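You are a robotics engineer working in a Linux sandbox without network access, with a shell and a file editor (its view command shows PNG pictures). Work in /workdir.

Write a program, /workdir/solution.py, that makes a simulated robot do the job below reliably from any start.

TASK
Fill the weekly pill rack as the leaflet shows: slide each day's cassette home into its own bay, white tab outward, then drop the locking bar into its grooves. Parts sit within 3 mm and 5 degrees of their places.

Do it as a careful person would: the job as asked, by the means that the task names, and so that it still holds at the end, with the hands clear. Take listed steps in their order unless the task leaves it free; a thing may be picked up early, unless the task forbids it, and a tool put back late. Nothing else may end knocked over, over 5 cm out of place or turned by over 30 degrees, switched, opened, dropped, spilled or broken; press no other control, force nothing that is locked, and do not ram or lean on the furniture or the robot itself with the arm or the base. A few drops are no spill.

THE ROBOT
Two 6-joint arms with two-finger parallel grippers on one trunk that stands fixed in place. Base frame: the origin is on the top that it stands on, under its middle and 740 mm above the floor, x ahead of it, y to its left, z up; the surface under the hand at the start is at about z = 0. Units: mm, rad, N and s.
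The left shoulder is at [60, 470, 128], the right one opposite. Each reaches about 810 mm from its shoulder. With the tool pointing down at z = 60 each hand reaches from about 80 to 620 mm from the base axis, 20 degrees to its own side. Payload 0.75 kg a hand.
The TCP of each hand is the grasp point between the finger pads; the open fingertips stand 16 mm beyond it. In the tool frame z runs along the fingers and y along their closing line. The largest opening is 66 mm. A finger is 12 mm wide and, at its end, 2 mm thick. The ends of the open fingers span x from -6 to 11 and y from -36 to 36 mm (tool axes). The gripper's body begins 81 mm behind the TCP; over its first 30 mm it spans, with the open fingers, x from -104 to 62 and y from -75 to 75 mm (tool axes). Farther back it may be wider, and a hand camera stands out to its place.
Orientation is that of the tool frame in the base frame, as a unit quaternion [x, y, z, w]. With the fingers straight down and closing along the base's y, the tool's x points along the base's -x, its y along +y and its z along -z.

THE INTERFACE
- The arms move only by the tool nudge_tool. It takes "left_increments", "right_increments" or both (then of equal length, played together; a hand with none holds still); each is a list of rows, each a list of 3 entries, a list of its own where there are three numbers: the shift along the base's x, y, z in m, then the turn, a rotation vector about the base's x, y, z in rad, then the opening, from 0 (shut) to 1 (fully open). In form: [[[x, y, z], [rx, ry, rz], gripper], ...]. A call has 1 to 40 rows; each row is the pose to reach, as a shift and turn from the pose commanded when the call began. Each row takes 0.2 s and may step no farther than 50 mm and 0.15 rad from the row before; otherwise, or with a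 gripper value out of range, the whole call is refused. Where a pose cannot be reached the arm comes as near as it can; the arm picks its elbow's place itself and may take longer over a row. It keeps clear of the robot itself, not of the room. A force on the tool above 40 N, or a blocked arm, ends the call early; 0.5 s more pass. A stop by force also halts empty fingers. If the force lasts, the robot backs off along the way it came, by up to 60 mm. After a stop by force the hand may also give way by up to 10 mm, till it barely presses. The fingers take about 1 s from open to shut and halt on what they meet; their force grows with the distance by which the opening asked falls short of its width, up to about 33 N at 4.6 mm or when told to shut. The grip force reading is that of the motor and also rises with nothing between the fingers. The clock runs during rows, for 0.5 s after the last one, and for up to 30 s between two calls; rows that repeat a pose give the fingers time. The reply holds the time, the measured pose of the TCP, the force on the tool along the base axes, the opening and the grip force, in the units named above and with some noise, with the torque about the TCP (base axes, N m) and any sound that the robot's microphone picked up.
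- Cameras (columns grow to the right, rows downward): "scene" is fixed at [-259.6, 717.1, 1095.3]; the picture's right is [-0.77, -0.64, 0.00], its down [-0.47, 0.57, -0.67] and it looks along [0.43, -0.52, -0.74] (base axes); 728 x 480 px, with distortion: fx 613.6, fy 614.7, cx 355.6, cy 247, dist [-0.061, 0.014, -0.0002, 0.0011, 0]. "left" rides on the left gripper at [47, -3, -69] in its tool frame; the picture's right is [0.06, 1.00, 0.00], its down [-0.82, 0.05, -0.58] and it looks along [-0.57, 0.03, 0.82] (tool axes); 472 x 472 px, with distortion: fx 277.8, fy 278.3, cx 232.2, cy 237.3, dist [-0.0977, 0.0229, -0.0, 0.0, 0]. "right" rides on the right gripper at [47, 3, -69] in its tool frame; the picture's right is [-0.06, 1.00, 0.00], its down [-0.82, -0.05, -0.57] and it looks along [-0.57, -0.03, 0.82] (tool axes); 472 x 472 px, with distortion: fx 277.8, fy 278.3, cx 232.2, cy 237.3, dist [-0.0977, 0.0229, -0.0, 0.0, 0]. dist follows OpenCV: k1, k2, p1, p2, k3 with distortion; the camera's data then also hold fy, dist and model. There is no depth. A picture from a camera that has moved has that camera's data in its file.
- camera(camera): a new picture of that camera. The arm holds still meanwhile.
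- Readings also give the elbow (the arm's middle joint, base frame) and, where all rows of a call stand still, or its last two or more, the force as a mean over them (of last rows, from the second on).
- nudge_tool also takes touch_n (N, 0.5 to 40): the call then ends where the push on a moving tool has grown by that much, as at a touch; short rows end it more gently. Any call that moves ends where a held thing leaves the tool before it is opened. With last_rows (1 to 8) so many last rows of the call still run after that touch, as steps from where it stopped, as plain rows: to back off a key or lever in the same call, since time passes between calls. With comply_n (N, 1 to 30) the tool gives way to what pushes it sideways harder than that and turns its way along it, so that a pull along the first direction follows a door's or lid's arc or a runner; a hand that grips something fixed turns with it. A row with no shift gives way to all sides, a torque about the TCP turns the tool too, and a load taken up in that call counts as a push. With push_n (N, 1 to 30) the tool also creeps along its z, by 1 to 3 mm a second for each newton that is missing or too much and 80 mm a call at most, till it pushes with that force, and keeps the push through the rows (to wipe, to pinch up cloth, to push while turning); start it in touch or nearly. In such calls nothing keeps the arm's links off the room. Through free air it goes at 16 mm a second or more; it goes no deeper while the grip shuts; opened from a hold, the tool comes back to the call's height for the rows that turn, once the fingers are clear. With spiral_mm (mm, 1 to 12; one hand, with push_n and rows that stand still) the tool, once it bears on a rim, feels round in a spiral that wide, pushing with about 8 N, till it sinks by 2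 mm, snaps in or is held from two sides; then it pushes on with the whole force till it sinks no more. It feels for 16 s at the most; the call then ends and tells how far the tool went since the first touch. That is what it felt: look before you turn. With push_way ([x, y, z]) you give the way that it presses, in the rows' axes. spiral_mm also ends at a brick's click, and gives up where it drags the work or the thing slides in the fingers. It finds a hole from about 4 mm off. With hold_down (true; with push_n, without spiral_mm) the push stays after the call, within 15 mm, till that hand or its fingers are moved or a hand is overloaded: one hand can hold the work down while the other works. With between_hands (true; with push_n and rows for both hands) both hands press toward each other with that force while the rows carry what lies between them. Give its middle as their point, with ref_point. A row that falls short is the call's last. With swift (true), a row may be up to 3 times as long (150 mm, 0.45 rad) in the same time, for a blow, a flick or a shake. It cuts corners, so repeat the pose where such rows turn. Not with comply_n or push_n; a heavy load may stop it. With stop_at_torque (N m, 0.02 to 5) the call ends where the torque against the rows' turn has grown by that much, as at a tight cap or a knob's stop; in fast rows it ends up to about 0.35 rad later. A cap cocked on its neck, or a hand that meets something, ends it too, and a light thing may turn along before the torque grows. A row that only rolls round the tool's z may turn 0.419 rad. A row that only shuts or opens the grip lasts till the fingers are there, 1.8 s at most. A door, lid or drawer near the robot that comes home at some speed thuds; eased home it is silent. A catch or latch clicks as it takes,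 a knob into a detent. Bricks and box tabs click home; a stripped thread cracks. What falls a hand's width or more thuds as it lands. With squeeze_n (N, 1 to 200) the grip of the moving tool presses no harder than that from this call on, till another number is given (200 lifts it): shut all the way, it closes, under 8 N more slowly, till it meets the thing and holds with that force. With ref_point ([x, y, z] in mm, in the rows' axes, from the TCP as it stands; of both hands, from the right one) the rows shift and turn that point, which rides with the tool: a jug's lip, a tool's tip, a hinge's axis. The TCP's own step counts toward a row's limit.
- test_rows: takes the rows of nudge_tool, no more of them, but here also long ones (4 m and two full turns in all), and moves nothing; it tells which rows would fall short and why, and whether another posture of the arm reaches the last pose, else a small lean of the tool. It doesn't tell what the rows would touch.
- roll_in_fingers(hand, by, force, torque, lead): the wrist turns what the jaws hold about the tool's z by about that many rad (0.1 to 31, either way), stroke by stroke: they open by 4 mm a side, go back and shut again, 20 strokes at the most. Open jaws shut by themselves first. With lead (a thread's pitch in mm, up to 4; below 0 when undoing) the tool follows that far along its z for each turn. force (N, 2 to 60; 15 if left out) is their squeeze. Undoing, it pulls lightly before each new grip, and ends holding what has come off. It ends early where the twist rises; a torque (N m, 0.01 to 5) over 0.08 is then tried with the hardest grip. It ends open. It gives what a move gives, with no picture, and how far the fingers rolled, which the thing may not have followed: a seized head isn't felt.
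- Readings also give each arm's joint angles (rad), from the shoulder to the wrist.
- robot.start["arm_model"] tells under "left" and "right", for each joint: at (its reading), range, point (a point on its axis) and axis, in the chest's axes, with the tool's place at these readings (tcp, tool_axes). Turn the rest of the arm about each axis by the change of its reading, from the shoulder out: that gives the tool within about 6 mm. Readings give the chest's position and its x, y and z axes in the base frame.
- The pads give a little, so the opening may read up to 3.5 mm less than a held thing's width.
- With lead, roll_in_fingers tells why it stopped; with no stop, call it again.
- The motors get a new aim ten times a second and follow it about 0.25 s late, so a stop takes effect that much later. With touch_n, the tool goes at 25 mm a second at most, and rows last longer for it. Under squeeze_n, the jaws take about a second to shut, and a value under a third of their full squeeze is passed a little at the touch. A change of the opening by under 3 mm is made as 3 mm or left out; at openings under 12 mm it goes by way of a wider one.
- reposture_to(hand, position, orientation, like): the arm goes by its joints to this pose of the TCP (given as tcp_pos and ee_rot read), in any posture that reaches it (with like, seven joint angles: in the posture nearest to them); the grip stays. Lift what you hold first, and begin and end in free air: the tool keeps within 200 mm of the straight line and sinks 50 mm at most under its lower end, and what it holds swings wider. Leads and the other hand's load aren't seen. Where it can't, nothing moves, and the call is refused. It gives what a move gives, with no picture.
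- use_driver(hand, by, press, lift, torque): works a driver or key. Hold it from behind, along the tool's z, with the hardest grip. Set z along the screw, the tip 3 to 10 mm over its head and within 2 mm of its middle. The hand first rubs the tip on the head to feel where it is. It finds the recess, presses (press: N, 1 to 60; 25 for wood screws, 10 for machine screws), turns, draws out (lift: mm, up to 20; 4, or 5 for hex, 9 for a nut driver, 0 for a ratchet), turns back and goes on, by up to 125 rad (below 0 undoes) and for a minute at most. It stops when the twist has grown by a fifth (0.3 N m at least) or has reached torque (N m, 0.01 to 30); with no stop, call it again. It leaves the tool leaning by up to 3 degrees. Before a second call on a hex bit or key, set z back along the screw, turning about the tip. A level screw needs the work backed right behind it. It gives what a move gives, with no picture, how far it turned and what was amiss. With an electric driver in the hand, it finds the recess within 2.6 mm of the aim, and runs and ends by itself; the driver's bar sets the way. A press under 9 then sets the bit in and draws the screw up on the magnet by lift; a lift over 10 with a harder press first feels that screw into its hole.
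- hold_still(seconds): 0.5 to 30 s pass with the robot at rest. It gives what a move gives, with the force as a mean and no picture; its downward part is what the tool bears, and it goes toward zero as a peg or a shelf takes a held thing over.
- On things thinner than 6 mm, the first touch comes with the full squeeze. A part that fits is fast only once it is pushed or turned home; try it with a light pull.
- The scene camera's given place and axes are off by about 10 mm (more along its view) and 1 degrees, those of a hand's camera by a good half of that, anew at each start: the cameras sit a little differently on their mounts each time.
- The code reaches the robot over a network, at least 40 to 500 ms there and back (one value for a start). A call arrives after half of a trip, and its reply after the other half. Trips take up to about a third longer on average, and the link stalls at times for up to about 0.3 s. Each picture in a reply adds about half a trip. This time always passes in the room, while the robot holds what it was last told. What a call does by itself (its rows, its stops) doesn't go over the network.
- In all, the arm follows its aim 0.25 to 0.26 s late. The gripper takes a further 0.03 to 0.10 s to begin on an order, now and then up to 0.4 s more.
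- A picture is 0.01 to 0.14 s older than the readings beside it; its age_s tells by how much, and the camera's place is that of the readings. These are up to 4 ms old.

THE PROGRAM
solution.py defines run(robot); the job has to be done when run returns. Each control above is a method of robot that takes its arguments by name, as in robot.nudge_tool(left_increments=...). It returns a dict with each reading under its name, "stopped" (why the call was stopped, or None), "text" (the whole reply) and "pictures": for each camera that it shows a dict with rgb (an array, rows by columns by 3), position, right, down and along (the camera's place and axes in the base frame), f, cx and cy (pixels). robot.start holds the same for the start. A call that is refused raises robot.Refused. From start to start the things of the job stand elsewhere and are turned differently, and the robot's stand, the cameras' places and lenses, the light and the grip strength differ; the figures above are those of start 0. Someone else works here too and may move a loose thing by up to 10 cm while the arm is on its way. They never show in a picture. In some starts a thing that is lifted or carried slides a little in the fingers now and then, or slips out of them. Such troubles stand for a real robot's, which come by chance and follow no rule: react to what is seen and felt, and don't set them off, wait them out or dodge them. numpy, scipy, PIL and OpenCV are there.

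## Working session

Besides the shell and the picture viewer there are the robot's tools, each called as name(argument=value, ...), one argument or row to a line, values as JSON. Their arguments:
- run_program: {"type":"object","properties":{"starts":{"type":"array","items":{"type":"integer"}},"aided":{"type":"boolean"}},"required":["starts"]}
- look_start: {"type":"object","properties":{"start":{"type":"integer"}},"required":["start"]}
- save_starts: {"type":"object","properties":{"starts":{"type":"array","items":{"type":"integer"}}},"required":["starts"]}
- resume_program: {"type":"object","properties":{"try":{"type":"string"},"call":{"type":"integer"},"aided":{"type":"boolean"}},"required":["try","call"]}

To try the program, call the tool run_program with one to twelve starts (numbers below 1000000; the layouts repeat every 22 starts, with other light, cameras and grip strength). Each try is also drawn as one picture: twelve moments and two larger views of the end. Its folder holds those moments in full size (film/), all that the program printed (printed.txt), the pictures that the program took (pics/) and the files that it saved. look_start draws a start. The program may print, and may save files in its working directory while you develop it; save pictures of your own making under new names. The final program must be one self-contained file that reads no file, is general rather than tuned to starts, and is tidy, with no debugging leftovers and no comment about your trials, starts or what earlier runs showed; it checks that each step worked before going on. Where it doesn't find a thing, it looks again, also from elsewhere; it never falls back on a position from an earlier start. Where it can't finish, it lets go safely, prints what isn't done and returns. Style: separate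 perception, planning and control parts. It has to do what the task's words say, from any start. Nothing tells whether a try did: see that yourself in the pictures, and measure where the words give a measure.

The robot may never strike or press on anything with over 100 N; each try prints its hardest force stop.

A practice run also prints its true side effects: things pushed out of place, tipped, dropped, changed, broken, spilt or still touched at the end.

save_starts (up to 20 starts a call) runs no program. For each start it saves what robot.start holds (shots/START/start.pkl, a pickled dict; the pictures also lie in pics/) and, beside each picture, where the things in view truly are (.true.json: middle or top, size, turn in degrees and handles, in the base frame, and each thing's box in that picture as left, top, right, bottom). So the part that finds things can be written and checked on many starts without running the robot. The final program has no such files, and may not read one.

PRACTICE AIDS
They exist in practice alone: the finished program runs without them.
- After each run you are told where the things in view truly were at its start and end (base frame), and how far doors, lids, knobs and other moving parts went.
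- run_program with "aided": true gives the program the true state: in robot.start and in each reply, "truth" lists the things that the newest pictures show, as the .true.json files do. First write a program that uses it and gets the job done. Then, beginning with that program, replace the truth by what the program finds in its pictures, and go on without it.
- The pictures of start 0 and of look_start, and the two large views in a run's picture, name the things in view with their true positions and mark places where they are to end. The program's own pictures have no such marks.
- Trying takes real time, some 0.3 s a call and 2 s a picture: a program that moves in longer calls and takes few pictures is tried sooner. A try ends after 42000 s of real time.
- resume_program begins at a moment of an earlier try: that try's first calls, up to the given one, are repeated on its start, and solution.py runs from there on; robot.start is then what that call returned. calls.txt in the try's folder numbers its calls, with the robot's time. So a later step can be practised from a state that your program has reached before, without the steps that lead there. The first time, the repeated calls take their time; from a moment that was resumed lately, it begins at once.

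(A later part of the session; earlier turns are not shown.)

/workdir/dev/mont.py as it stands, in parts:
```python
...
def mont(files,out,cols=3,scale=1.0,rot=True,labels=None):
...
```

```bash
cd /workdir && ls -la src dev runs && cat dev/build.py && cat src/00_head.py
```

```text
dev:
total 43928
drwxr-xr-x 2 agent agent     4096 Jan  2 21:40 .
drwxr-xr-x 9 agent agent     4096 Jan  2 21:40 ..
-rw-r--r-- 1 agent agent     3366 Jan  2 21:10 ba0.py
-rw-r--r-- 1 agent agent      509 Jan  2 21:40 build.py
-rw-r--r-- 1 agent agent   240435 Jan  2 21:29 cal.pkl
-rw-r--r-- 1 agent agent     1672 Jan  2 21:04 e1.py
-rw-r--r-- 1 agent agent     1969 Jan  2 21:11 e2.py
-rw-r--r-- 1 agent agent      539 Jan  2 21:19 e3.py
-rw-r--r-- 1 agent agent 28093942 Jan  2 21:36 fing.pkl
-rw-r--r-- 1 agent agent     1601 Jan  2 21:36 fing1.py
-rw-r--r-- 1 agent agent     1794 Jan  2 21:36 fing2.py
-rw-r--r-- 1 agent agent     1220 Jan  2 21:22 fit1.py
-rw-r--r-- 1 agent agent     2307 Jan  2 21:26 fit2.py
-rw-r--r-- 1 agent agent     1435 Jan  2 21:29 fit3.py
-rw-r--r-- 1 agent agent     3528 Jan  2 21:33 fit4.py
-rw-r--r-- 1 agent agent  7724853 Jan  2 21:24 fits.pkl
-rw-r--r-- 1 agent agent  7176325 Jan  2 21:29 fits2.pkl
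-rw-r--r-- 1 agent agent     2342 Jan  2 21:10 geo0.py
-rw-r--r-- 1 agent agent     1330 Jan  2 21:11 kin0.py
-rw-r--r-- 1 agent agent      875 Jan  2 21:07 mont.py
-rw-r--r-- 1 agent agent     1002 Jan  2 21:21 plot.py
-rw-r--r-- 1 agent agent     4988 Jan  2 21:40 print.txt
-rw-r--r-- 1 agent agent    33144 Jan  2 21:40 sol.py
-rw-r--r-- 1 agent agent  1605732 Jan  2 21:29 tex.pkl
-rw-r--r-- 1 agent agent     9060 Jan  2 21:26 trk0.py
-rw-r--r-- 1 agent agent     2180 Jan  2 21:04 xlib.py

runs:
total 28
drwxr-xr-x 7 agent agent 4096 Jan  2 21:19 .
drwxr-xr-x 9 agent agent 4096 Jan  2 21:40 ..
drwxr-xr-x 4 agent agent 4096 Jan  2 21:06 003_start1
drwxr-xr-x 4 agent agent 4096 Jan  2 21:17 004_start1
drwxr-xr-x 4 agent agent 4096 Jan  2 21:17 004_start3
drwxr-xr-x 4 agent agent 4096 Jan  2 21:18 004_start35
drwxr-xr-x 4 agent agent 4096 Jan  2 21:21 005_start35

src:
total 40
drwxr-xr-x 2 agent agent  4096 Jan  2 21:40 .
drwxr-xr-x 9 agent agent  4096 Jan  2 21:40 ..
-rw-r--r-- 1 agent agent  3932 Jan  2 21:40 00_head.py
-rw-r--r-- 1 agent agent  5330 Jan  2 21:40 10_robot.py
-rw-r--r-- 1 agent agent  7417 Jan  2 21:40 20_models.in
-rw-r--r-- 1 agent agent 11486 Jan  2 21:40 30_fit.py
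import glob,sys
def source(upto='99',extra=()):
    s=''
    for f in sorted(glob.glob('/workdir/src/[0-9]*')):
        if f.split('/')[-1][:2]<=upto: s+=open(f).read()
    s=s.replace('@PRINT@',open('/workdir/dev/print.txt').read())
    for e in extra: s+='\n'+open(e).read()
    return s.rstrip('\n')+'\n'
if __name__=='__main__':
    upto=sys.argv[1] if len(sys.argv)>1 else '99'
    open('/workdir/solution.py','w').write(source(upto,sys.argv[2:]))
    open('/workdir/dev/sol.py','w').write(source(upto))
"""Fill the weekly pill rack: seven cassettes into their bays, then the locking bar.

Parts, in this order: geometry, robot model, object models, perception, map,
planning, control, task.  Units are mm and rad.  Poses are 4 x 4 matrices; small
motions are 6-vectors (shift, rotation vector).
"""
import base64
import itertools
import zlib
from dataclasses import dataclass

import cv2
import numpy as np
from scipy.spatial.transform import Rotation

HANDS = ("right", "left")
DAYS = ("Monday", "Tuesday", "Wednesday", "Thursday", "Friday", "Saturday", "Sunday")
RACK, BAR, LEAFLET = "rack", "locking bar", "leaflet"


class Trouble(Exception):
    """A step did not work out."""


# ======================================================================================
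# Geometry
# ======================================================================================

X, Y, Z = np.eye(3)
PLANAR = [0, 1, 5]  # the parts of a small motion that keep a thing flat on the table


def pose(rotation=np.eye(3), position=(0, 0, 0)):
    matrix = np.eye(4)
    matrix[:3, :3], matrix[:3, 3] = rotation, position
    return matrix


def shift(x=0.0, y=0.0, z=0.0):
    return pose(position=(x, y, z))


def turn(axis, angle):
    """Pose turned about coordinate axis 0, 1 or 2."""
    matrix = np.eye(4)
    i, j = (axis + 1) % 3, (axis + 2) % 3
    matrix[i, i] = matrix[j, j] = np.cos(angle)
    matrix[j, i], matrix[i, j] = np.sin(angle), -np.sin(angle)
    return matrix


def flat_pose(x, y, yaw):
    return shift(x, y) @ turn(2, yaw)


def yaw_of(matrix):
    """Yaw of a thing, taken from its y axis, which stays level when a cassette rolls over."""
    return np.arctan2(-matrix[0, 1], matrix[1, 1])


def inverse(matrix):
    return pose(matrix[:3, :3].T, -matrix[:3, :3].T @ matrix[:3, 3])


def apply(matrix, points):
    return np.asarray(points) @ matrix[:3, :3].T + matrix[:3, 3]


def from_motion(motion):
    return pose(Rotation.from_rotvec(motion[3:]).as_matrix(), motion[:3])


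def to_motion(matrix):
    return np.r_[matrix[:3, 3], Rotation.from_matrix(matrix[:3, :3]).as_rotvec()]


def adjoint(matrix):
    """Carries small motions from a pose's own frame into its parent's."""
    rotation = matrix[:3, :3]
    lever = np.cross(matrix[:3, 3], rotation.T).T
    return np.block([[rotation, lever], [np.zeros((3, 3)), rotation]])


def blend(start, end, part):
    swing = Rotation.from_matrix(end[:3, :3] @ start[:3, :3].T).as_rotvec()
    return pose(Rotation.from_rotvec(part * swing).as_matrix() @ start[:3, :3],
                start[:3, 3] + part * (end[:3, 3] - start[:3, 3]))


def spread(mm, rad):
    """Covariance of a pose that is uncertain alike in all directions."""
    return np.diag([mm] * 3 + [rad] * 3) ** 2


def box(xs, ys, zs):
    """Lower and upper corner of a box."""
    return np.sort(np.array([xs, ys, zs], float).T, axis=0)


def grown(boxes, margin):
    return np.asarray(boxes) + margin * np.array([[-1.0], [1.0]])


def box_distance(points, corners):
    """Signed distance of points from a box."""
    gap = np.maximum(corners[0] - points, points - corners[1])
    return np.linalg.norm(np.maximum(gap, 0), axis=-1) + np.minimum(gap.max(-1), 0)


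def box_points(corners, step):
    """A grid of points on the faces of a box."""
    axes = [np.linspace(a, b, int(np.ceil((b - a) / step)) + 1) for a, b in corners.T]
    points = np.stack(np.meshgrid(*axes), -1).reshape(-1, 3)
    return points[box_distance(points, corners) > -1e-6]


def behind_boxes(points, eye, boxes):
    """Which points are hidden from the eye by one of the boxes."""
    way = eye - points
    way[np.abs(way) < 1e-9] = 1e-9
    hidden = np.zeros(len(points), bool)
    for low, high in boxes:
        a, b = (low - points) / way, (high - points) / way
        enter, leave = np.minimum(a, b).max(1), np.maximum(a, b).min(1)
        hidden |= (leave > np.maximum(enter, 0)) & (enter < 1)
    return hidden
```

```bash
cd /workdir && cat src/10_robot.py src/20_models.in
```

```text
# ======================================================================================
# Robot model
# ======================================================================================

FULL_OPENING = 66.0
FINGERTIP = np.array([4.0, 0.0, 16.0])  # middle of the fingers' ends, in the tool frame
# One finger's outline as its camera sees it, with y counted from the finger's pad.
FINGER_OUTLINE = np.array([[-24.6, 6.49, -50.0], [-1.0, -0.11, 14.9], [8.92, 0.27, 15.95],
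                           [15.8, 17.14, -20.0]])
FINGER_ROOT = np.array([[27.5, 0.0, -43.0], [27.5, 40.0, -43.0]])
FINGERS_DOWN = pose(np.diag([-1.0, 1.0, -1.0]))


def tool_pose(position, heading, pitch=0.0):
    """Fingers down, camera looking along the heading; a positive pitch points them ahead."""
    return shift(*position) @ turn(2, heading) @ turn(1, -pitch) @ FINGERS_DOWN


def six_joints(values):
    """The readings list seven joints, of which the third is fixed."""
    return np.delete(np.array(values, float), 2, axis=0)


class Kinematics:
    """An arm as built: waist, shoulder, elbow and a wrist whose three axes meet."""

    def __init__(self, start, hand):
        model = start["arm_model"][hand]
        points, axes, angles = (six_joints(model[key]) for key in ("point", "axis", "at"))
        self.limits = six_joints(model["range"])
        self.shoulder = points[1] + start["chest position"]
        self.sign = np.sign(axes[0, 2])
        upper = points[2] - points[1]
        self.upper = np.linalg.norm(upper)
        self.fore = np.linalg.norm(points[4] - points[2])
        self.hand = np.linalg.norm(model["tcp"] - points[4])
        self.kink = np.arctan2(upper @ np.cross(axes[1], Z), upper[2]) - angles[1]

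    def chain(self, q):
        """The tool's pose, and each joint's point and axis."""
        frame = shift(*self.shoulder) @ turn(2, self.sign * q[0])
        elbow = apply(frame @ turn(1, q[1] + self.kink), self.upper * Z)
        forearm = pose(frame[:3, :3], elbow) @ turn(1, q[1] + q[2] - np.pi / 2)
        wrist = forearm @ shift(self.fore) @ turn(0, self.sign * q[3])
        hand = wrist @ turn(1, q[4]) @ turn(0, self.sign * q[5])
        points = [self.shoulder, self.shoulder, elbow] + [wrist[:3, 3]] * 3
        axes = [self.sign * Z, frame[:3, 1], frame[:3, 1], self.sign * forearm[:3, 0],
                wrist[:3, 1], self.sign * hand[:3, 0]]
        return hand @ shift(self.hand) @ turn(1, np.pi / 2), np.array(points), np.array(axes)

    def forward(self, q):
        return self.chain(q)[0]

    def backward(self, tool):
        """Joint angles, elbow up, for a tool pose; None if the arm is too short."""
        wrist = tool[:3, 3] - self.hand * tool[:3, 2] - self.shoulder
        reach, a, b = np.linalg.norm(wrist), self.upper, self.fore
        if not abs(a - b) < reach < a + b:
            return None
        bearing = np.arctan2(wrist[1], wrist[0])
        lean = np.arccos(wrist[2] / reach) - np.arccos((a * a + reach**2 - b * b) / (2 * a * reach))
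        bend = np.arccos((reach**2 - a * a - b * b) / (2 * a * b))
        forearm = turn(2, bearing) @ turn(1, lean + bend - np.pi / 2)
        m = forearm.T @ tool @ turn(1, -np.pi / 2)
        return np.array([self.sign * bearing, lean - self.kink, bend + self.kink,
                         self.sign * np.arctan2(m[1, 0], -m[2, 0]),
                         np.arccos(np.clip(m[0, 0], -1, 1)),
                         self.sign * np.arctan2(m[0, 1], m[0, 2])])


class ArmModel:
    """Where the tool and its camera truly are at given joint readings.

    The 18 errors are the joints' zero offsets, the base's pose and the camera's mount.
    """

    ERROR_SIZES = np.array([0.02, 0.015, 0.015, 0.035, 0.04, 0.035]
                           + [3.0] * 3 + [0.007] * 3 + [4.0] * 3 + [0.009] * 3)

    def __init__(self, start, hand):
        self.built = Kinematics(start, hand)
        tool = self.built.forward(six_joints(start[f"{hand}_joint angles"]))
        self.given_mount = inverse(tool) @ given_camera_pose(start["pictures"][hand])
        self.foot = shift(*self.built.shoulder[:2])
        self.set_errors(np.zeros(18))

    def set_errors(self, errors):
        self.errors = errors
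        self.base = self.foot @ from_motion(errors[6:12]) @ inverse(self.foot)
        self.mount = self.given_mount @ from_motion(errors[12:])

    def tool(self, joints):
        return self.base @ self.built.forward(joints + self.errors[:6])

    def camera(self, joints):
        return self.tool(joints) @ self.mount

    def joints(self, tool):
        angles = self.built.backward(inverse(self.base) @ tool)
        return None if angles is None else angles - self.errors[:6]

    def camera_sensitivity(self, joints):
        """The camera's pose, and how it moves in its own frame with each error."""
        tool, points, axes = self.built.chain(joints + self.errors[:6])
        into_camera = adjoint(inverse(tool @ self.mount))
        by_joint = into_camera @ np.c_[np.cross(points, axes), axes].T
        return (self.base @ tool @ self.mount,
                np.c_[by_joint, into_camera @ adjoint(self.foot), np.eye(6)])


def given_camera_pose(picture):
    axes = np.c_[picture["right"], picture["down"], picture["along"]]
    return pose(Rotation.from_matrix(axes).as_matrix(), picture["position"])


# ======================================================================================
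# Object models
#
# Every thing has its origin on the table under its middle.  In the rack, y runs into
# the bays and x from Monday to Sunday; in a cassette, y runs from the tab to the nose.
# ======================================================================================

BAY_PITCH, RACK_TOP, FLOOR, CEILING = 32.0, 32.0, 4.8, 29.4
APRON_EDGE, MOUTH, RACK_BACK = -66.0, -42.1, 65.8
RACK_HALF, COVER_HALF = 124.5, 113.1
POST_INSIDE, POST_FRONT, POST_BACK, POST_TOP, POST_WALL = 114.0, -64.0, -46.0, 31.5, 3.0
GROOVE = (POST_FRONT + POST_BACK) / 2

CASSETTE_HALF, CASSETTE_TOP, RIM = 14.0, 22.0, 1.5
TAB_END, TAIL, LABEL_END, NOSE = -55.0, -49.0, -29.0, 55.0
HOME = 8.0  # a cassette's origin along the bay when it is pushed home
HUES = dict(zip(DAYS, np.radians([2, 24, 50, 122, 176, 220, 283])))

BAR_HALF, ROD = 121.0, 10.0
SIGN_HALF, SIGN_THICK, SIGN_LOW, SIGN_TOP, SIGN_LEG = 22.0, 8.0, 24.0, 44.0, 15.0

# The print on the rack's cover, one bit for each 0.25 mm, column by column.
PRINT_CORNER, PRINT_STEP, PRINT_SHAPE = np.array([-114.0, -43.0]), 0.25, (912, 440)
PRINT_BITS = (
@PRINT@)


def bay_x(day):
    return (DAYS.index(day) - 3) * BAY_PITCH


def cover_print():
    """How dark the ink is on the rack's cover, from 0 to 1, rows along y."""
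    bits = np.unpackbits(np.frombuffer(zlib.decompress(base64.b64decode(PRINT_BITS)), np.uint8))
    ink = bits.reshape(PRINT_SHAPE).T.astype(np.float32)
    x, y = (PRINT_CORNER[k] + (np.arange(PRINT_SHAPE[k]) + 0.5) * PRINT_STEP for k in (0, 1))
    ink[y > 0] *= 0.8
    lines = (np.abs(x % BAY_PITCH - BAY_PITCH / 2) < 0.25) & (np.abs(x) < 100)
    ink[np.ix_((y > -40) & (y < -12), lines)] = 0.5
    return cv2.GaussianBlur(ink, (0, 0), 0.8)


class Shape:
    """A thing's solid boxes, and sample points on the edges that show in pictures."""

    def __init__(self, ink=None):
        self.ink = ink
        self.boxes = np.zeros((0, 2, 3))
        self.points, self.along, self.rising = np.zeros((3, 0, 3))
        self.faces = np.zeros((0, 2, 3))

    def add_box(self, corners):
        self.boxes = np.r_[self.boxes, [corners]]

    def add_edge(self, start, end, rising, faces=np.zeros((2, 3)), step=3.0):
        """`rising` points to the side with the higher picture value (zero if unknown).

        An edge with two face normals counts only while it lies on the silhouette.
        """
        start, end = np.array(start, float), np.array(end, float)
        length = np.linalg.norm(end - start)
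        count = max(2, int(length / (step if length > 40 else step / 2)))
        inset = min(1.5 / length, 0.25)
        parts = np.linspace(inset, 1 - inset, count)[:, None]
        self.points = np.r_[self.points, start + parts * (end - start)]
        self.along = np.r_[self.along, [(end - start) / length] * count]
        self.rising = np.r_[self.rising, [rising] * count]
        self.faces = np.r_[self.faces, [faces] * count]

    def add_silhouette(self, corners, outward):
        """A box with its outline; `outward` is +1 if it is darker than what is around it."""
        self.add_box(corners)
        for axis, sides in itertools.product(range(3), itertools.product((0, 1), repeat=2)):
            ends, faces = corners.copy(), np.zeros((2, 3))
            for k, (other, side) in enumerate(zip(((axis + 1) % 3, (axis + 2) % 3), sides)):
                ends[:, other], faces[k, other] = corners[side, other], 2 * side - 1
            self.add_edge(*ends, outward * faces.sum(0), faces)

    def add_frame(self, corners, outward):
        """A flat rectangle on a face, given as a box without thickness."""
        flat = [k for k in range(3) if corners[1, k] > corners[0, k]]
        for axis, side in itertools.product(flat, (0, 1)):
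            ends = corners.copy()
            ends[:, axis] = corners[side, axis]
            self.add_edge(*ends, outward * (2 * side - 1) * np.eye(3)[axis])


def rack_shape():
    shape = Shape(cover_print())
    w, c = RACK_HALF, COVER_HALF
    shape.add_box(box((-w, w), (APRON_EDGE, RACK_BACK), (0, FLOOR)))
    shape.add_box(box((-c, c), (MOUTH, RACK_BACK), (CEILING, RACK_TOP)))
    shape.add_box(box((-c, c), (RACK_BACK - 2, RACK_BACK), (FLOOR, RACK_TOP)))
    shape.add_edge((-c, RACK_BACK, RACK_TOP), (c, RACK_BACK, RACK_TOP), -Y)
    shape.add_edge((-c, MOUTH, CEILING), (c, MOUTH, CEILING), Z)
    shape.add_edge((-w, APRON_EDGE + 0.3, FLOOR), (w, APRON_EDGE + 0.3, FLOOR), Y + Z)
    for x in (np.arange(8) - 3.5) * BAY_PITCH:
        shape.add_box(box((x - 1, x + 1), (MOUTH, RACK_BACK), (FLOOR, CEILING)))
        for s in (-1, 1):
            if abs(x + s) < c - 1:
                shape.add_edge((x + s, MOUTH, FLOOR + 6), (x + s, MOUTH, CEILING - 1), -s * X)
    for s in (-1, 1):
        shape.add_edge((s * c, MOUTH, RACK_TOP), (s * c, RACK_BACK, RACK_TOP), -s * X)
        shape.add_edge((s * w, POST_BACK, FLOOR), (s * w, RACK_BACK, FLOOR), -s * X)
        add_post(shape, s)
    return shape


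def add_post(shape, s):
    """The grey post on side s with its groove for the bar."""
    inner, outer, end = s * POST_INSIDE, s * RACK_HALF, s * (RACK_HALF - POST_WALL)
    front, back = POST_FRONT + POST_WALL, POST_BACK - POST_WALL
    height = (FLOOR, POST_TOP)
    shape.add_box(box((inner, outer), (POST_FRONT, front), height))
    shape.add_box(box((inner, outer), (back, POST_BACK), height))
    shape.add_box(box((end, outer), (POST_FRONT, POST_BACK), height))
    for x, y, rising in ((inner, POST_FRONT, -s * X), (outer, POST_FRONT, s * X),
                         (inner, POST_BACK, -s * X)):
        shape.add_edge((x, y, FLOOR), (x, y, POST_TOP), rising)
    shape.add_edge((inner, POST_FRONT, FLOOR), (outer, POST_FRONT, FLOOR), -Y)
    shape.add_edge((inner, POST_BACK, POST_TOP), (outer, POST_BACK, POST_TOP), Y)
    shape.add_edge((outer, POST_FRONT, POST_TOP), (outer, POST_BACK, POST_TOP), s * X)


def cassette_shape():
    """Its edges are those of the coloured body, seen in the day's colour."""
    shape = Shape()
    h = CASSETTE_HALF
    shape.add_silhouette(box((-h, h), (TAIL, NOSE), (0, CASSETTE_TOP)), -1)
    shape.add_frame(box((RIM - h, h - RIM), (LABEL_END, NOSE - RIM), [CASSETTE_TOP] * 2), 1)
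    shape.add_box(box((-9, 9), (TAB_END, TAIL), (4, 8)))
    return shape


def bar_shape():
    shape = Shape()
    half = SIGN_THICK / 2
    shape.add_silhouette(box((-BAR_HALF, BAR_HALF), (-ROD / 2, ROD / 2), (0, ROD)), 1)
    shape.add_silhouette(box((-SIGN_HALF, SIGN_HALF), (-half, half), (SIGN_LOW, SIGN_TOP)), 1)
    for s in (-1, 1):
        shape.add_silhouette(box((s * SIGN_LEG - 1.5, s * SIGN_LEG + 1.5), (-3, 3),
                                 (ROD, SIGN_LOW)), 1)
        shape.add_frame(box((2 - SIGN_HALF, SIGN_HALF - 2), [s * half] * 2,
                            (SIGN_LOW + 2, SIGN_TOP - 2)), -1)
    return shape


def finger_outline(opening, side):
    return (FINGER_OUTLINE + (0, opening / 2, 0)) * (1, side, 1)


def finger_shape(opening):
    shape = Shape()
    for side in (-1, 1):
        root, far, near, flank = finger_outline(opening, side)
        shape.add_edge(root, far, -side * Y, step=2.0)
        shape.add_edge(far, near, -side * Y, step=2.0)
        shape.add_edge(near, flank, X + Z, step=2.0)
    return shape


SHAPES = {RACK: rack_shape(), BAR: bar_shape(), **dict.fromkeys(DAYS, cassette_shape())}
```

```bash
cd /workdir && cat src/30_fit.py && cat dev/xlib.py
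```

```text
# ======================================================================================
# Perception: fitting a shape to a picture of a hand camera
# ======================================================================================


def sample(image, pixels):
    pixels = pixels.astype(np.float32)
    return cv2.remap(image, pixels[..., 0], pixels[..., 1], cv2.INTER_LINEAR,
                     borderMode=cv2.BORDER_REPLICATE)


def square(size):
    return np.ones((size, size), np.uint8)


class Lens:
    def __init__(self, picture):
        self.size = np.array(picture["rgb"].shape[1::-1])
        self.focal = np.array([picture["f"], picture.get("fy", picture["f"])])
        self.centre = np.array([picture["cx"], picture["cy"]])
        self.k1, self.k2 = picture.get("dist", (0.0, 0.0))[:2]
        self.rays, self.fine_rays = self._ray_grid(1), self._ray_grid(2)
        self.widest = (self.rays[..., :2] ** 2).sum(-1).max()

    def _stretch(self, radius2):
        return 1 + self.k1 * radius2 + self.k2 * radius2**2

    def _ray_grid(self, fineness):
        axes = [(np.arange(n * fineness) + 0.5) / fineness - 0.5 for n in self.size]
        seen = (np.stack(np.meshgrid(*axes), -1) - self.centre) / self.focal
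        ray = seen
        for _ in range(10):
            ray = seen / self._stretch((ray**2).sum(-1, keepdims=True))
        return np.dstack([ray, np.ones(ray.shape[:2])]).astype(np.float32)

    def project(self, points):
        """Pixels of points in the camera's frame; those behind it land far outside."""
        ray = points[..., :2] / np.maximum(points[..., 2:], 1e-3)
        radius2 = np.minimum((ray**2).sum(-1, keepdims=True), self.widest)
        return np.clip(ray * self._stretch(radius2) * self.focal + self.centre, -1e4, 1e4)

    def inside(self, pixels, border=3):
        return ((pixels > border) & (pixels < self.size - 1 - border)).all(-1)

    def sensitivity(self, points, directions):
        """How far points move along picture directions with a small motion of their thing."""
        pixels = self.project(points)
        by_shift = np.stack([((self.project(points + 0.01 * axis) - pixels) * directions).sum(1)
                             for axis in (X, Y, Z)], 1) / 0.01
        return np.c_[by_shift, np.cross(points, by_shift)]


class View:
    """A picture of a hand camera, with the joint readings that go with it."""

    def __init__(self, hand, lens, model, picture, opening):
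        self.hand, self.lens, self.model, self.opening = hand, lens, model, opening
        self.joints = model.built.backward(given_camera_pose(picture) @ inverse(model.given_mount))
        self.rgb = cv2.GaussianBlur(picture["rgb"].astype(np.float32), (0, 0), 0.7)
        self.grey = self.rgb.mean(2)
        self.blind = self.finger_mask()
        open_rgb = self.rgb[self.blind == 0]
        self.level = np.median(open_rgb.mean(1))
        self.white = np.median(open_rgb / (open_rgb.mean(1, keepdims=True) + 1), axis=0)
        reddish = cv2.GaussianBlur(self.rgb @ np.float32([0.6, 0.3, 0.1]), (0, 0), 0.4)
        paper = cv2.morphologyEx(reddish, cv2.MORPH_CLOSE, square(17))
        self.ink = 1 - reddish / np.maximum(paper, 20)

    @property
    def camera(self):
        return self.model.camera(self.joints)

    def finger_mask(self):
        """1 where the fingers hide the view."""
        to_camera = inverse(self.model.mount)

        def beyond(a, b, inner):
            normal = np.cross(apply(to_camera, a), apply(to_camera, b))
            normal *= np.sign(normal @ apply(to_camera, inner))
            return self.lens.rays @ normal.astype(np.float32) > 0

        mask = False
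        for side in (-1, 1):
            root, far, near, flank = finger_outline(self.opening, side)
            inner = (root + far + near + flank) / 4
            wedge = beyond(far, near, inner) & beyond(near, flank, inner)
            mask |= beyond(root, far, inner) & (wedge | beyond(*FINGER_ROOT, root))
        return cv2.dilate(mask.astype(np.uint8), square(7))

    def colour(self, hue):
        """How strongly each pixel leans toward a hue; zero for white, grey and black."""
        weights = np.cos(hue - np.radians([0, 120, 240])) / self.white
        return self.rgb @ weights.astype(np.float32)

    def channel(self, name):
        return self.colour(HUES[name]) if name in DAYS else self.grey

    def shows(self, pixels):
        return self.lens.inside(pixels) & (sample(self.blind, pixels[None])[0] == 0)


@dataclass
class Fit:
    """A thing's pose in the camera's frame, and how well the picture bears it out."""

    pose: np.ndarray
    information: np.ndarray
    seen: float = 0.0  # part of its edges that are in view
    matched: float = 0.0  # part of those that were found
    likeness: float = 0.0  # of its print, if it has one


def covered(points, covers):
    """Which points in the camera's frame lie behind other things, given as (pose, boxes)."""
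    hidden = np.zeros(len(points), bool)
    for where, boxes in covers:
        back = inverse(where)
        hidden |= behind_boxes(apply(back, points), back[:3, 3], boxes)
    return hidden


def edges_in_view(view, shape, where, covers=()):
    """Points, pixels, picture normals and expected signs of the visible edge samples."""
    eye = inverse(where)[:3, 3]
    facing = np.einsum("nkc,nc->nk", shape.faces, eye - shape.points)
    chosen = (facing.prod(1) <= 0) & ~behind_boxes(shape.points, eye, grown(shape.boxes, -0.15))
    points = apply(where, shape.points[chosen])
    pixels = view.lens.project(points)
    along, rising = (view.lens.project(points + 0.5 * way[chosen] @ where[:3, :3].T) - pixels
                     for way in (shape.along, shape.rising))
    length = np.linalg.norm(along, axis=1)
    normals = np.c_[-along[:, 1], along[:, 0]] / (length[:, None] + 1e-9)
    signs = np.sign((rising * normals).sum(1))
    ok = view.shows(pixels) & (length > 0.08) & ~covered(points, covers)
    return points[ok], pixels[ok], normals[ok], signs[ok], ok.mean()


def edge_offsets(view, image, pixels, normals, signs, reach):
    """Distance along each normal to the likeliest edge; NaN where there is none."""
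    steps = np.arange(-reach - 1, reach + 1.01, 0.5)
    line = pixels[:, None] + steps[:, None] * normals[:, None]
    aside = normals[:, None, ::-1] * (-1.2, 1.2)
    profile = sum(sample(image, line + k * aside) for k in (-1, 0, 1)) / 3
    slope = (profile[:, 2:] - profile[:, :-2]) * signs[:, None] / view.level
    before, here, after = slope[:, :-2], slope[:, 1:-1], slope[:, 2:]
    peak = (here >= before) & (here > after) & (here > 0.015)
    peak &= sample(view.blind, line[:, 2:-2]) == 0
    merit = peak * np.sqrt(np.clip(here, 0, 0.15)) * np.exp(-1.4 * (steps[2:-2] / reach) ** 2)
    best = np.arange(len(pixels)), merit.argmax(1)
    curve = np.minimum(before[best] - 2 * here[best] + after[best], -1e-9)
    offsets = steps[2:-2][best[1]] + 0.25 * (before[best] - after[best]) / curve
    return np.where(merit[best] > 0, offsets, np.nan)


def meet_plane(rays, camera, height):
    """Where rays of a camera meet a level plane: x, y and the length along each ray."""
    ways = rays @ camera[:3, :3].T.astype(np.float32)
    length = np.float32(height - camera[2, 3]) / np.minimum(ways[..., 2], -1e-3)
    return (ways[..., 0] * length + np.float32(camera[0, 3]),
            ways[..., 1] * length + np.float32(camera[1, 3]), length)


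def print_residuals(view, ink, where, blur, covers):
    """Compare the cover's print with the picture: sensitivities, residuals and likeness."""
    lens, camera = view.lens, inverse(where)
    x, y, length = meet_plane(lens.rays, camera, RACK_TOP)
    on_cover = (np.abs(x) < COVER_HALF - 0.5) & (y > MOUTH + 0.5) & (y < RACK_BACK - 1)
    on_cover = cv2.erode((on_cover & (view.blind == 0)).astype(np.uint8), square(5))
    left, top, width, height = cv2.boundingRect(on_cover)
    if min(width, height) < 10:
        return None
    part = np.s_[top:top + height, left:left + width]
    fine = lens.fine_rays[2 * top:2 * (top + height), 2 * left:2 * (left + width)]
    spots = (np.dstack(meet_plane(fine, camera, RACK_TOP)[:2]) - PRINT_CORNER) / PRINT_STEP - 0.5
    drawn = cv2.resize(sample(ink, spots), (width, height), interpolation=cv2.INTER_AREA)
    drawn = cv2.GaussianBlur(drawn, (0, 0), np.hypot(1.1, blur))
    usable = on_cover[part].astype(np.float32)
    seen = view.ink[part] * usable
    if blur:
        seen = cv2.GaussianBlur(seen, (0, 0), blur)
    slope = np.dstack([cv2.Sobel(drawn, -1, 1, 0), cv2.Sobel(drawn, -1, 0, 1)]) / 8
    chosen = (usable > 0) & ((np.linalg.norm(slope, axis=2) > 0.012 / (1 + blur)) | (drawn > 0.1))
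    points = (lens.rays[part][chosen] * length[part][chosen, None]).astype(float)
    free = ~covered(points, covers)
    if free.sum() < 100:
        return None
    drawn, seen = (v[chosen][free] - v[chosen][free].mean() for v in (drawn, seen))
    likeness = drawn @ seen / (np.linalg.norm(drawn) * np.linalg.norm(seen) + 1e-9)
    gain = max(likeness, 0.5) * seen.std() / drawn.std() + 1e-6
    return lens.sensitivity(points[free], slope[chosen][free]), seen / gain - drawn, likeness


def fit_shape(view, shape, image, guess, uncertainty, reach=6, covers=()):
    """Refine a pose in the camera's frame from coarse to fine, starting `reach` pixels off."""
    fit = Fit(guess, np.zeros((6, 6)))
    prior = np.linalg.inv(uncertainty)
    for radius in [r for r in (28, 20, 14, 10, 8, 6, 4, 3) if r <= reach] + [2, 2, 2]:
        points, pixels, normals, signs, fit.seen = edges_in_view(view, shape, fit.pose, covers)
        if len(points) < 8:
            return Fit(guess, np.zeros((6, 6)))
        offsets = edge_offsets(view, image, pixels, normals, signs, radius)
        found = ~np.isnan(offsets)
        fit.matched = np.mean(np.abs(offsets[found]) < 1.2) * found.mean() if found.any() else 0.0
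        terms = [(view.lens.sensitivity(points[found], normals[found]), -offsets[found],
                  1.0, max(0.4, radius / 5))]
        blur = (radius - 2) / 2
        printed = shape.ink is not None and print_residuals(view, shape.ink, fit.pose, blur, covers)
        fit.likeness = printed[2] if printed else 0.0
        if printed:
            terms.append((printed[0], printed[1], 12 * (1 + blur) ** 2, 0.15))
        step, drift = np.zeros(6), to_motion(fit.pose @ inverse(guess))
        for _ in range(3):
            fit.information, pull = np.zeros((6, 6)), prior @ drift
            for slopes, misses, weight, scale in terms:
                weights = weight / (1 + ((misses + slopes @ step) / scale) ** 2)
                fit.information += slopes.T @ (slopes * weights[:, None])
                pull += slopes.T @ (weights * misses)
            step = -np.linalg.solve(fit.information + prior, pull)
        fit.pose = from_motion(step) @ fit.pose
    return fit


def fit_thing(view, name, guess, uncertainty, reach=6, covers=()):
    return fit_shape(view, SHAPES[name], view.channel(name), guess, uncertainty, reach, covers)


def fit_fingers(view):
    """The tool's pose in its camera's frame, from the outline of the fingers."""
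    view.blind[:] = 0
    shape, guess = finger_shape(view.opening), inverse(view.model.mount)
    starts = [shift(x, y) @ guess for x, y in itertools.product((-4, 0, 4), repeat=2)]
    fits = [fit_shape(view, shape, view.grey, start, spread(4, 0.009), 20) for start in starts]
    return max(fits, key=lambda fit: fit.matched)


import numpy as np, time, os, pickle
from scipy.spatial.transform import Rotation as Rot
def Rz(a): return Rot.from_euler('z',a,degrees=True).as_matrix()
def Ry(a): return Rot.from_euler('y',a,degrees=True).as_matrix()
def Rx(a): return Rot.from_euler('x',a,degrees=True).as_matrix()
DOWN=np.diag([-1.,1,-1])
def tool(yaw=0,pitch=0,roll=0):
    # pitch>0: fingers point forward (along heading)
    return Rz(yaw)@Ry(-pitch)@Rx(roll)@DOWN
class X:
    def __init__(s,robot):
        s.r=robot; s.last=robot.start; s.log=[]
        s.cp={h:np.array(robot.start[h+'_tcp_pos'],float) for h in('left','right')}
        s.cR={h:Rot.from_quat(robot.start[h+'_ee_rot']).as_matrix() for h in('left','right')}
        s.g={h:robot.start[h+'_grip_width']/66 for h in ('left','right')}
        for h in s.g: s.g[h]=min(1,round(s.g[h],2))
    def pose(s,h): return np.array(s.last[h+'_tcp_pos'],float),Rot.from_quat(s.last[h+'_ee_rot']).as_matrix()
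    def move(s,h,p=None,R=None,g=None,step=30,rstep=0.12,hold=0,show=True,**kw):
        p=s.cp[h] if p is None else np.array(p,float); R=s.cR[h] if R is None else R
        if g is not None: s.g[h]=g
        d=p-s.cp[h]; rv=Rot.from_matrix(R@s.cR[h].T).as_rotvec()
        n=int(max(1,np.ceil(np.linalg.norm(d)/step),np.ceil(np.linalg.norm(rv)/rstep)))
        if n+hold>40:
            s.move(h,s.cp[h]+d/2,Rot.from_rotvec(rv/2).as_matrix()@s.cR[h],g,step,rstep,show=False,**kw)
            return s.move(h,p,R,g,step,rstep,hold,show,**kw)
        rows=[[list(d*(i+1)/n/1000),list(rv*(i+1)/n),s.g[h]] for i in range(n)]
        rows+=[rows[-1]]*hold
        o=s.r.nudge_tool(**{h+'_increments':rows},**kw); s.last=o
        s.cp[h]=p; s.cR[h]=R
        mp,mR=s.pose(h)
        s.log.append(('move',h,p,R,{k:v for k,v in o.items() if k!='pictures'}))
        if show: print(h,'t',o['t'],'cmd',p.round(1),'err',(mp-p).round(1),np.degrees(Rot.from_matrix(mR@R.T).as_rotvec()).round(1),'F',o[h+'_ft_force'],'w',o[h+'_grip_width'],o['stopped'],list(o.get('pictures',{})))
        return o
    def pic(s,c,tag=''):
        o=s.r.camera(camera=c); s.log.append(('pic',c,tag,o)); return o
    def save(s,n='log.pkl'): pickle.dump(s.log,open(n,'wb'))
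```

```bash
cd /workdir && python -c "
import pickle
L=pickle.load(open('runs/003_start1/log.pkl','rb'))
for i,e in enumerate(L):
    if e[0]=='pic':
        o=e[3]; p=o['pictures'][e[1]]
        print(i,e[1],e[2],[round(x) for x in p['position']],[t['name'] if isinstance(t,dict) and 'name' in t else t for t in o.get('truth',[])][:20] if i<6 else '')
o=[e for e in L if e[0]=='pic'][0][3]
print(o.keys()); print(o['truth'][:3])
"; cat dev/mont.py; cat dev/e1.py; ls runs/003_start1 runs/003_start1/pics | head -50
```

```text
2 right leaf [332, -94, 301] ['weekly pill rack', 'monday pill cassette', 'tuesday pill cassette', 'wednesday pill cassette', 'thursday pill cassette', 'friday pill cassette', 'saturday pill cassette', 'sunday pill cassette', 'locking bar', 'leaflet']
4 right leaf [385, -40, 282] ['weekly pill rack', 'monday pill cassette', 'tuesday pill cassette', 'wednesday pill cassette', 'thursday pill cassette', 'friday pill cassette', 'saturday pill cassette', 'sunday pill cassette', 'locking bar', 'leaflet']
6 right leaf [388, -200, 276] 
8 right leaf [356, -206, 177] 
10 right leaf [353, -47, 178] 
12 right rack [197, -130, 274] 
14 right rack [225, -135, 224] 
16 right rack [129, -126, 175] 
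18 right rack [90, -122, 133] 
20 right rack [67, -120, 96] 
22 right rack [75, -21, 90] 
24 right rack [157, -25, 158] 
26 right rack [142, -235, 160] 
28 right rack [148, -282, 136] 
30 right rack [236, -176, 234] 
32 right cas [226, -358, 231] 
34 right cas [208, -362, 133] 
36 right cas [270, -312, 129] 
39 left bar [381, 168, 195] 
41 left bar [347, 174, 116] 
43 left bar [451, 238, 156] 
45 left bar [438, 331, 112] 
47 scene  [-222, 510, 703] 
dict_keys(['stopped', 'text', 'taken', 'truth', 'pictures'])
[{'name': 'weekly pill rack', 'centre': [255.0, -124.0, 16.0], 'size': [249.0, 132.0, 32.0], 'yaw': -96.0, 'tilt': 0, 'foot_top_z': [0.0, 32.0]}, {'name': 'monday pill cassette', 'centre': [444.0, -27.0, 11.0], 'size': [28.0, 110.0, 22.0], 'yaw': 132.0, 'tilt': 0, 'foot_top_z': [0.0, 22.0]}, {'name': 'tuesday pill cassette', 'centre': [185.0, 275.0, 11.0], 'size': [28.0, 110.0, 22.0], 'yaw': -53.0, 'tilt': 0, 'foot_top_z': [0.0, 22.0]}]
import cv2,sys,numpy as np
def mont(files,out,cols=3,scale=1.0,rot=True,labels=None):
    ims=[]
    for k,f in enumerate(files):
        im=cv2.imread(f) if isinstance(f,str) else f
        if rot and im.shape[0]==im.shape[1]: im=im[::-1,::-1].copy()
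        im=cv2.resize(im,None,fx=scale,fy=scale,interpolation=cv2.INTER_CUBIC if scale>1 else cv2.INTER_AREA)
        cv2.putText(im,labels[k] if labels else (f.split('/')[-1][:-4] if isinstance(f,str) else str(k)),(3,14),0,0.5,(255,0,255),1)
        ims.append(im)
    H=max(i.shape[0] for i in ims);W=max(i.shape[1] for i in ims)
    rows=(len(ims)+cols-1)//cols
    M=np.zeros((rows*H,cols*W,3),np.uint8)
    for k,i in enumerate(ims): M[k//cols*H:k//cols*H+i.shape[0],k%cols*W:k%cols*W+i.shape[1]]=i
    cv2.imwrite(out,M)
if __name__=='__main__':
    mont(sys.argv[4:],sys.argv[1],int(sys.argv[2]),float(sys.argv[3]))
def run(robot):
    print(os.getcwd(), os.listdir('.'), os.path.exists('/workdir/dev/xlib.py'))
    x=X(robot)
    o=x.move('left',[250,400,300],tool(0))
    print(o['text']); print(o.keys())
    h='right'
    # leaflet
    x.move(h,[400,-100,260],tool(0,20)); o=x.pic(h,'leaf'); print(o['text'],o.keys())
    x.move(h,[470,-30,230],tool(0,25)); x.pic(h,'leaf')
    x.move(h,[470,-190,230],tool(0,25)); x.pic(h,'leaf')
    x.move(h,[440,-190,130],tool(0,25)); x.pic(h,'leaf')
    x.move(h,[440,-30,130],tool(0,25)); x.pic(h,'leaf')
    # rack at 255,-124,-96
    x.move(h,[255,-124,200],tool(-6,0)); x.pic(h,'rack')
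    x.move(h,[255,-124,130],tool(-6,-25)); x.pic(h,'rack')
    x.move(h,[190,-117,100],tool(-6,0)); x.pic(h,'rack')
    x.move(h,[150,-113,50],tool(-6,0)); x.pic(h,'rack')
    x.move(h,[150,-113,40],tool(-6,25)); x.pic(h,'rack')
    x.move(h,[160,-10,40],tool(-6,25)); x.pic(h,'rack')
    x.move(h,[200,-10,70],tool(-6,-15)); x.pic(h,'rack')
    x.move(h,[185,-225,70],tool(-6,-15)); x.pic(h,'rack')
    x.move(h,[185,-225,55],tool(60,0)); x.pic(h,'rack')
    x.move(h,[255,-124,150],tool(84,-10)); x.pic(h,'rack')
    # cassettes  fri 288,-345,-90
    x.move(h,[288,-345,150],tool(0,0)); x.pic(h,'cas')
    x.move(h,[270,-345,50],tool(0,0)); x.pic(h,'cas')
    x.move(h,[288,-345,50],tool(-90,0)); x.pic(h,'cas')
    x.move(h,[288,-345,200],tool(0,0))
    h='left'
    x.move(h,[430,155,130],tool(-12,0)); x.pic(h,'bar')
    x.move(h,[410,160,70],tool(-12,15)); x.pic(h,'bar')
    x.move(h,[446,190,90],tool(-102,0)); x.pic(h,'bar')
    x.move(h,[465,290,50],tool(-60,0)); x.pic(h,'bar')
    x.move(h,[465,290,200],tool(0,0)); x.pic('scene')
    x.save()
runs/003_start1:
calls.txt
film
film.png
log.pkl
pics
printed.txt
solution.py

runs/003_start1/pics:
000_left.json
000_left.png
000_right.json
000_right.png
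000_scene.json
000_scene.png
003_right.json
003_right.png
005_right.json
005_right.png
008_right.json
008_right.png
010_right.json
010_right.png
013_right.json
013_right.png
015_right.json
015_right.png
017_right.json
017_right.png
020_right.json
020_right.png
022_right.json
022_right.png
024_right.json
024_right.png
026_right.json
026_right.png
029_right.json
029_right.png
031_right.json
031_right.png
034_right.json
034_right.png
036_right.json
036_right.png
039_right.json
039_right.png
041_right.json
041_right.png
```

View /workdir/start0/pics/000_scene.png

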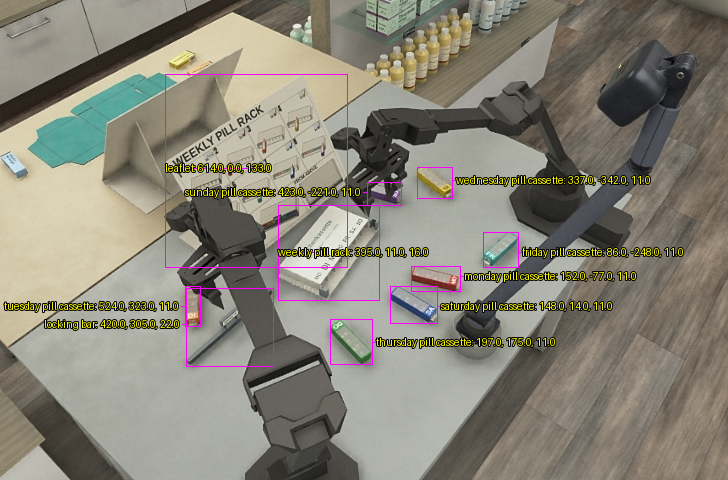

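```bash
cd /workdir && ls runs/003_start1/pics/*.png | xargs -n1 basename | tr '\n' ' '; P=runs/003_start1/pics; python - <<'E'
import pickle,cv2,sys
sys.path.insert(0,'dev')
from mont import mont
L=pickle.load(open('runs/003_start1/log.pkl','rb'))
ims=[L[i][3]['pictures'][L[i][1]]['rgb'][...,::-1].copy() for i in (34,36,41,45,18,26)]
mont(ims,'v/a.png',3,1.3)
E
```

```text
000_left.png 000_right.png 000_scene.png 003_right.png 005_right.png 008_right.png 010_right.png 013_right.png 015_right.png 017_right.png 020_right.png 022_right.png 024_right.png 026_right.png 029_right.png 031_right.png 034_right.png 036_right.png 039_right.png 041_right.png 044_right.png 048_left.png 050_left.png 052_left.png 055_left.png 057_scene.png 
```

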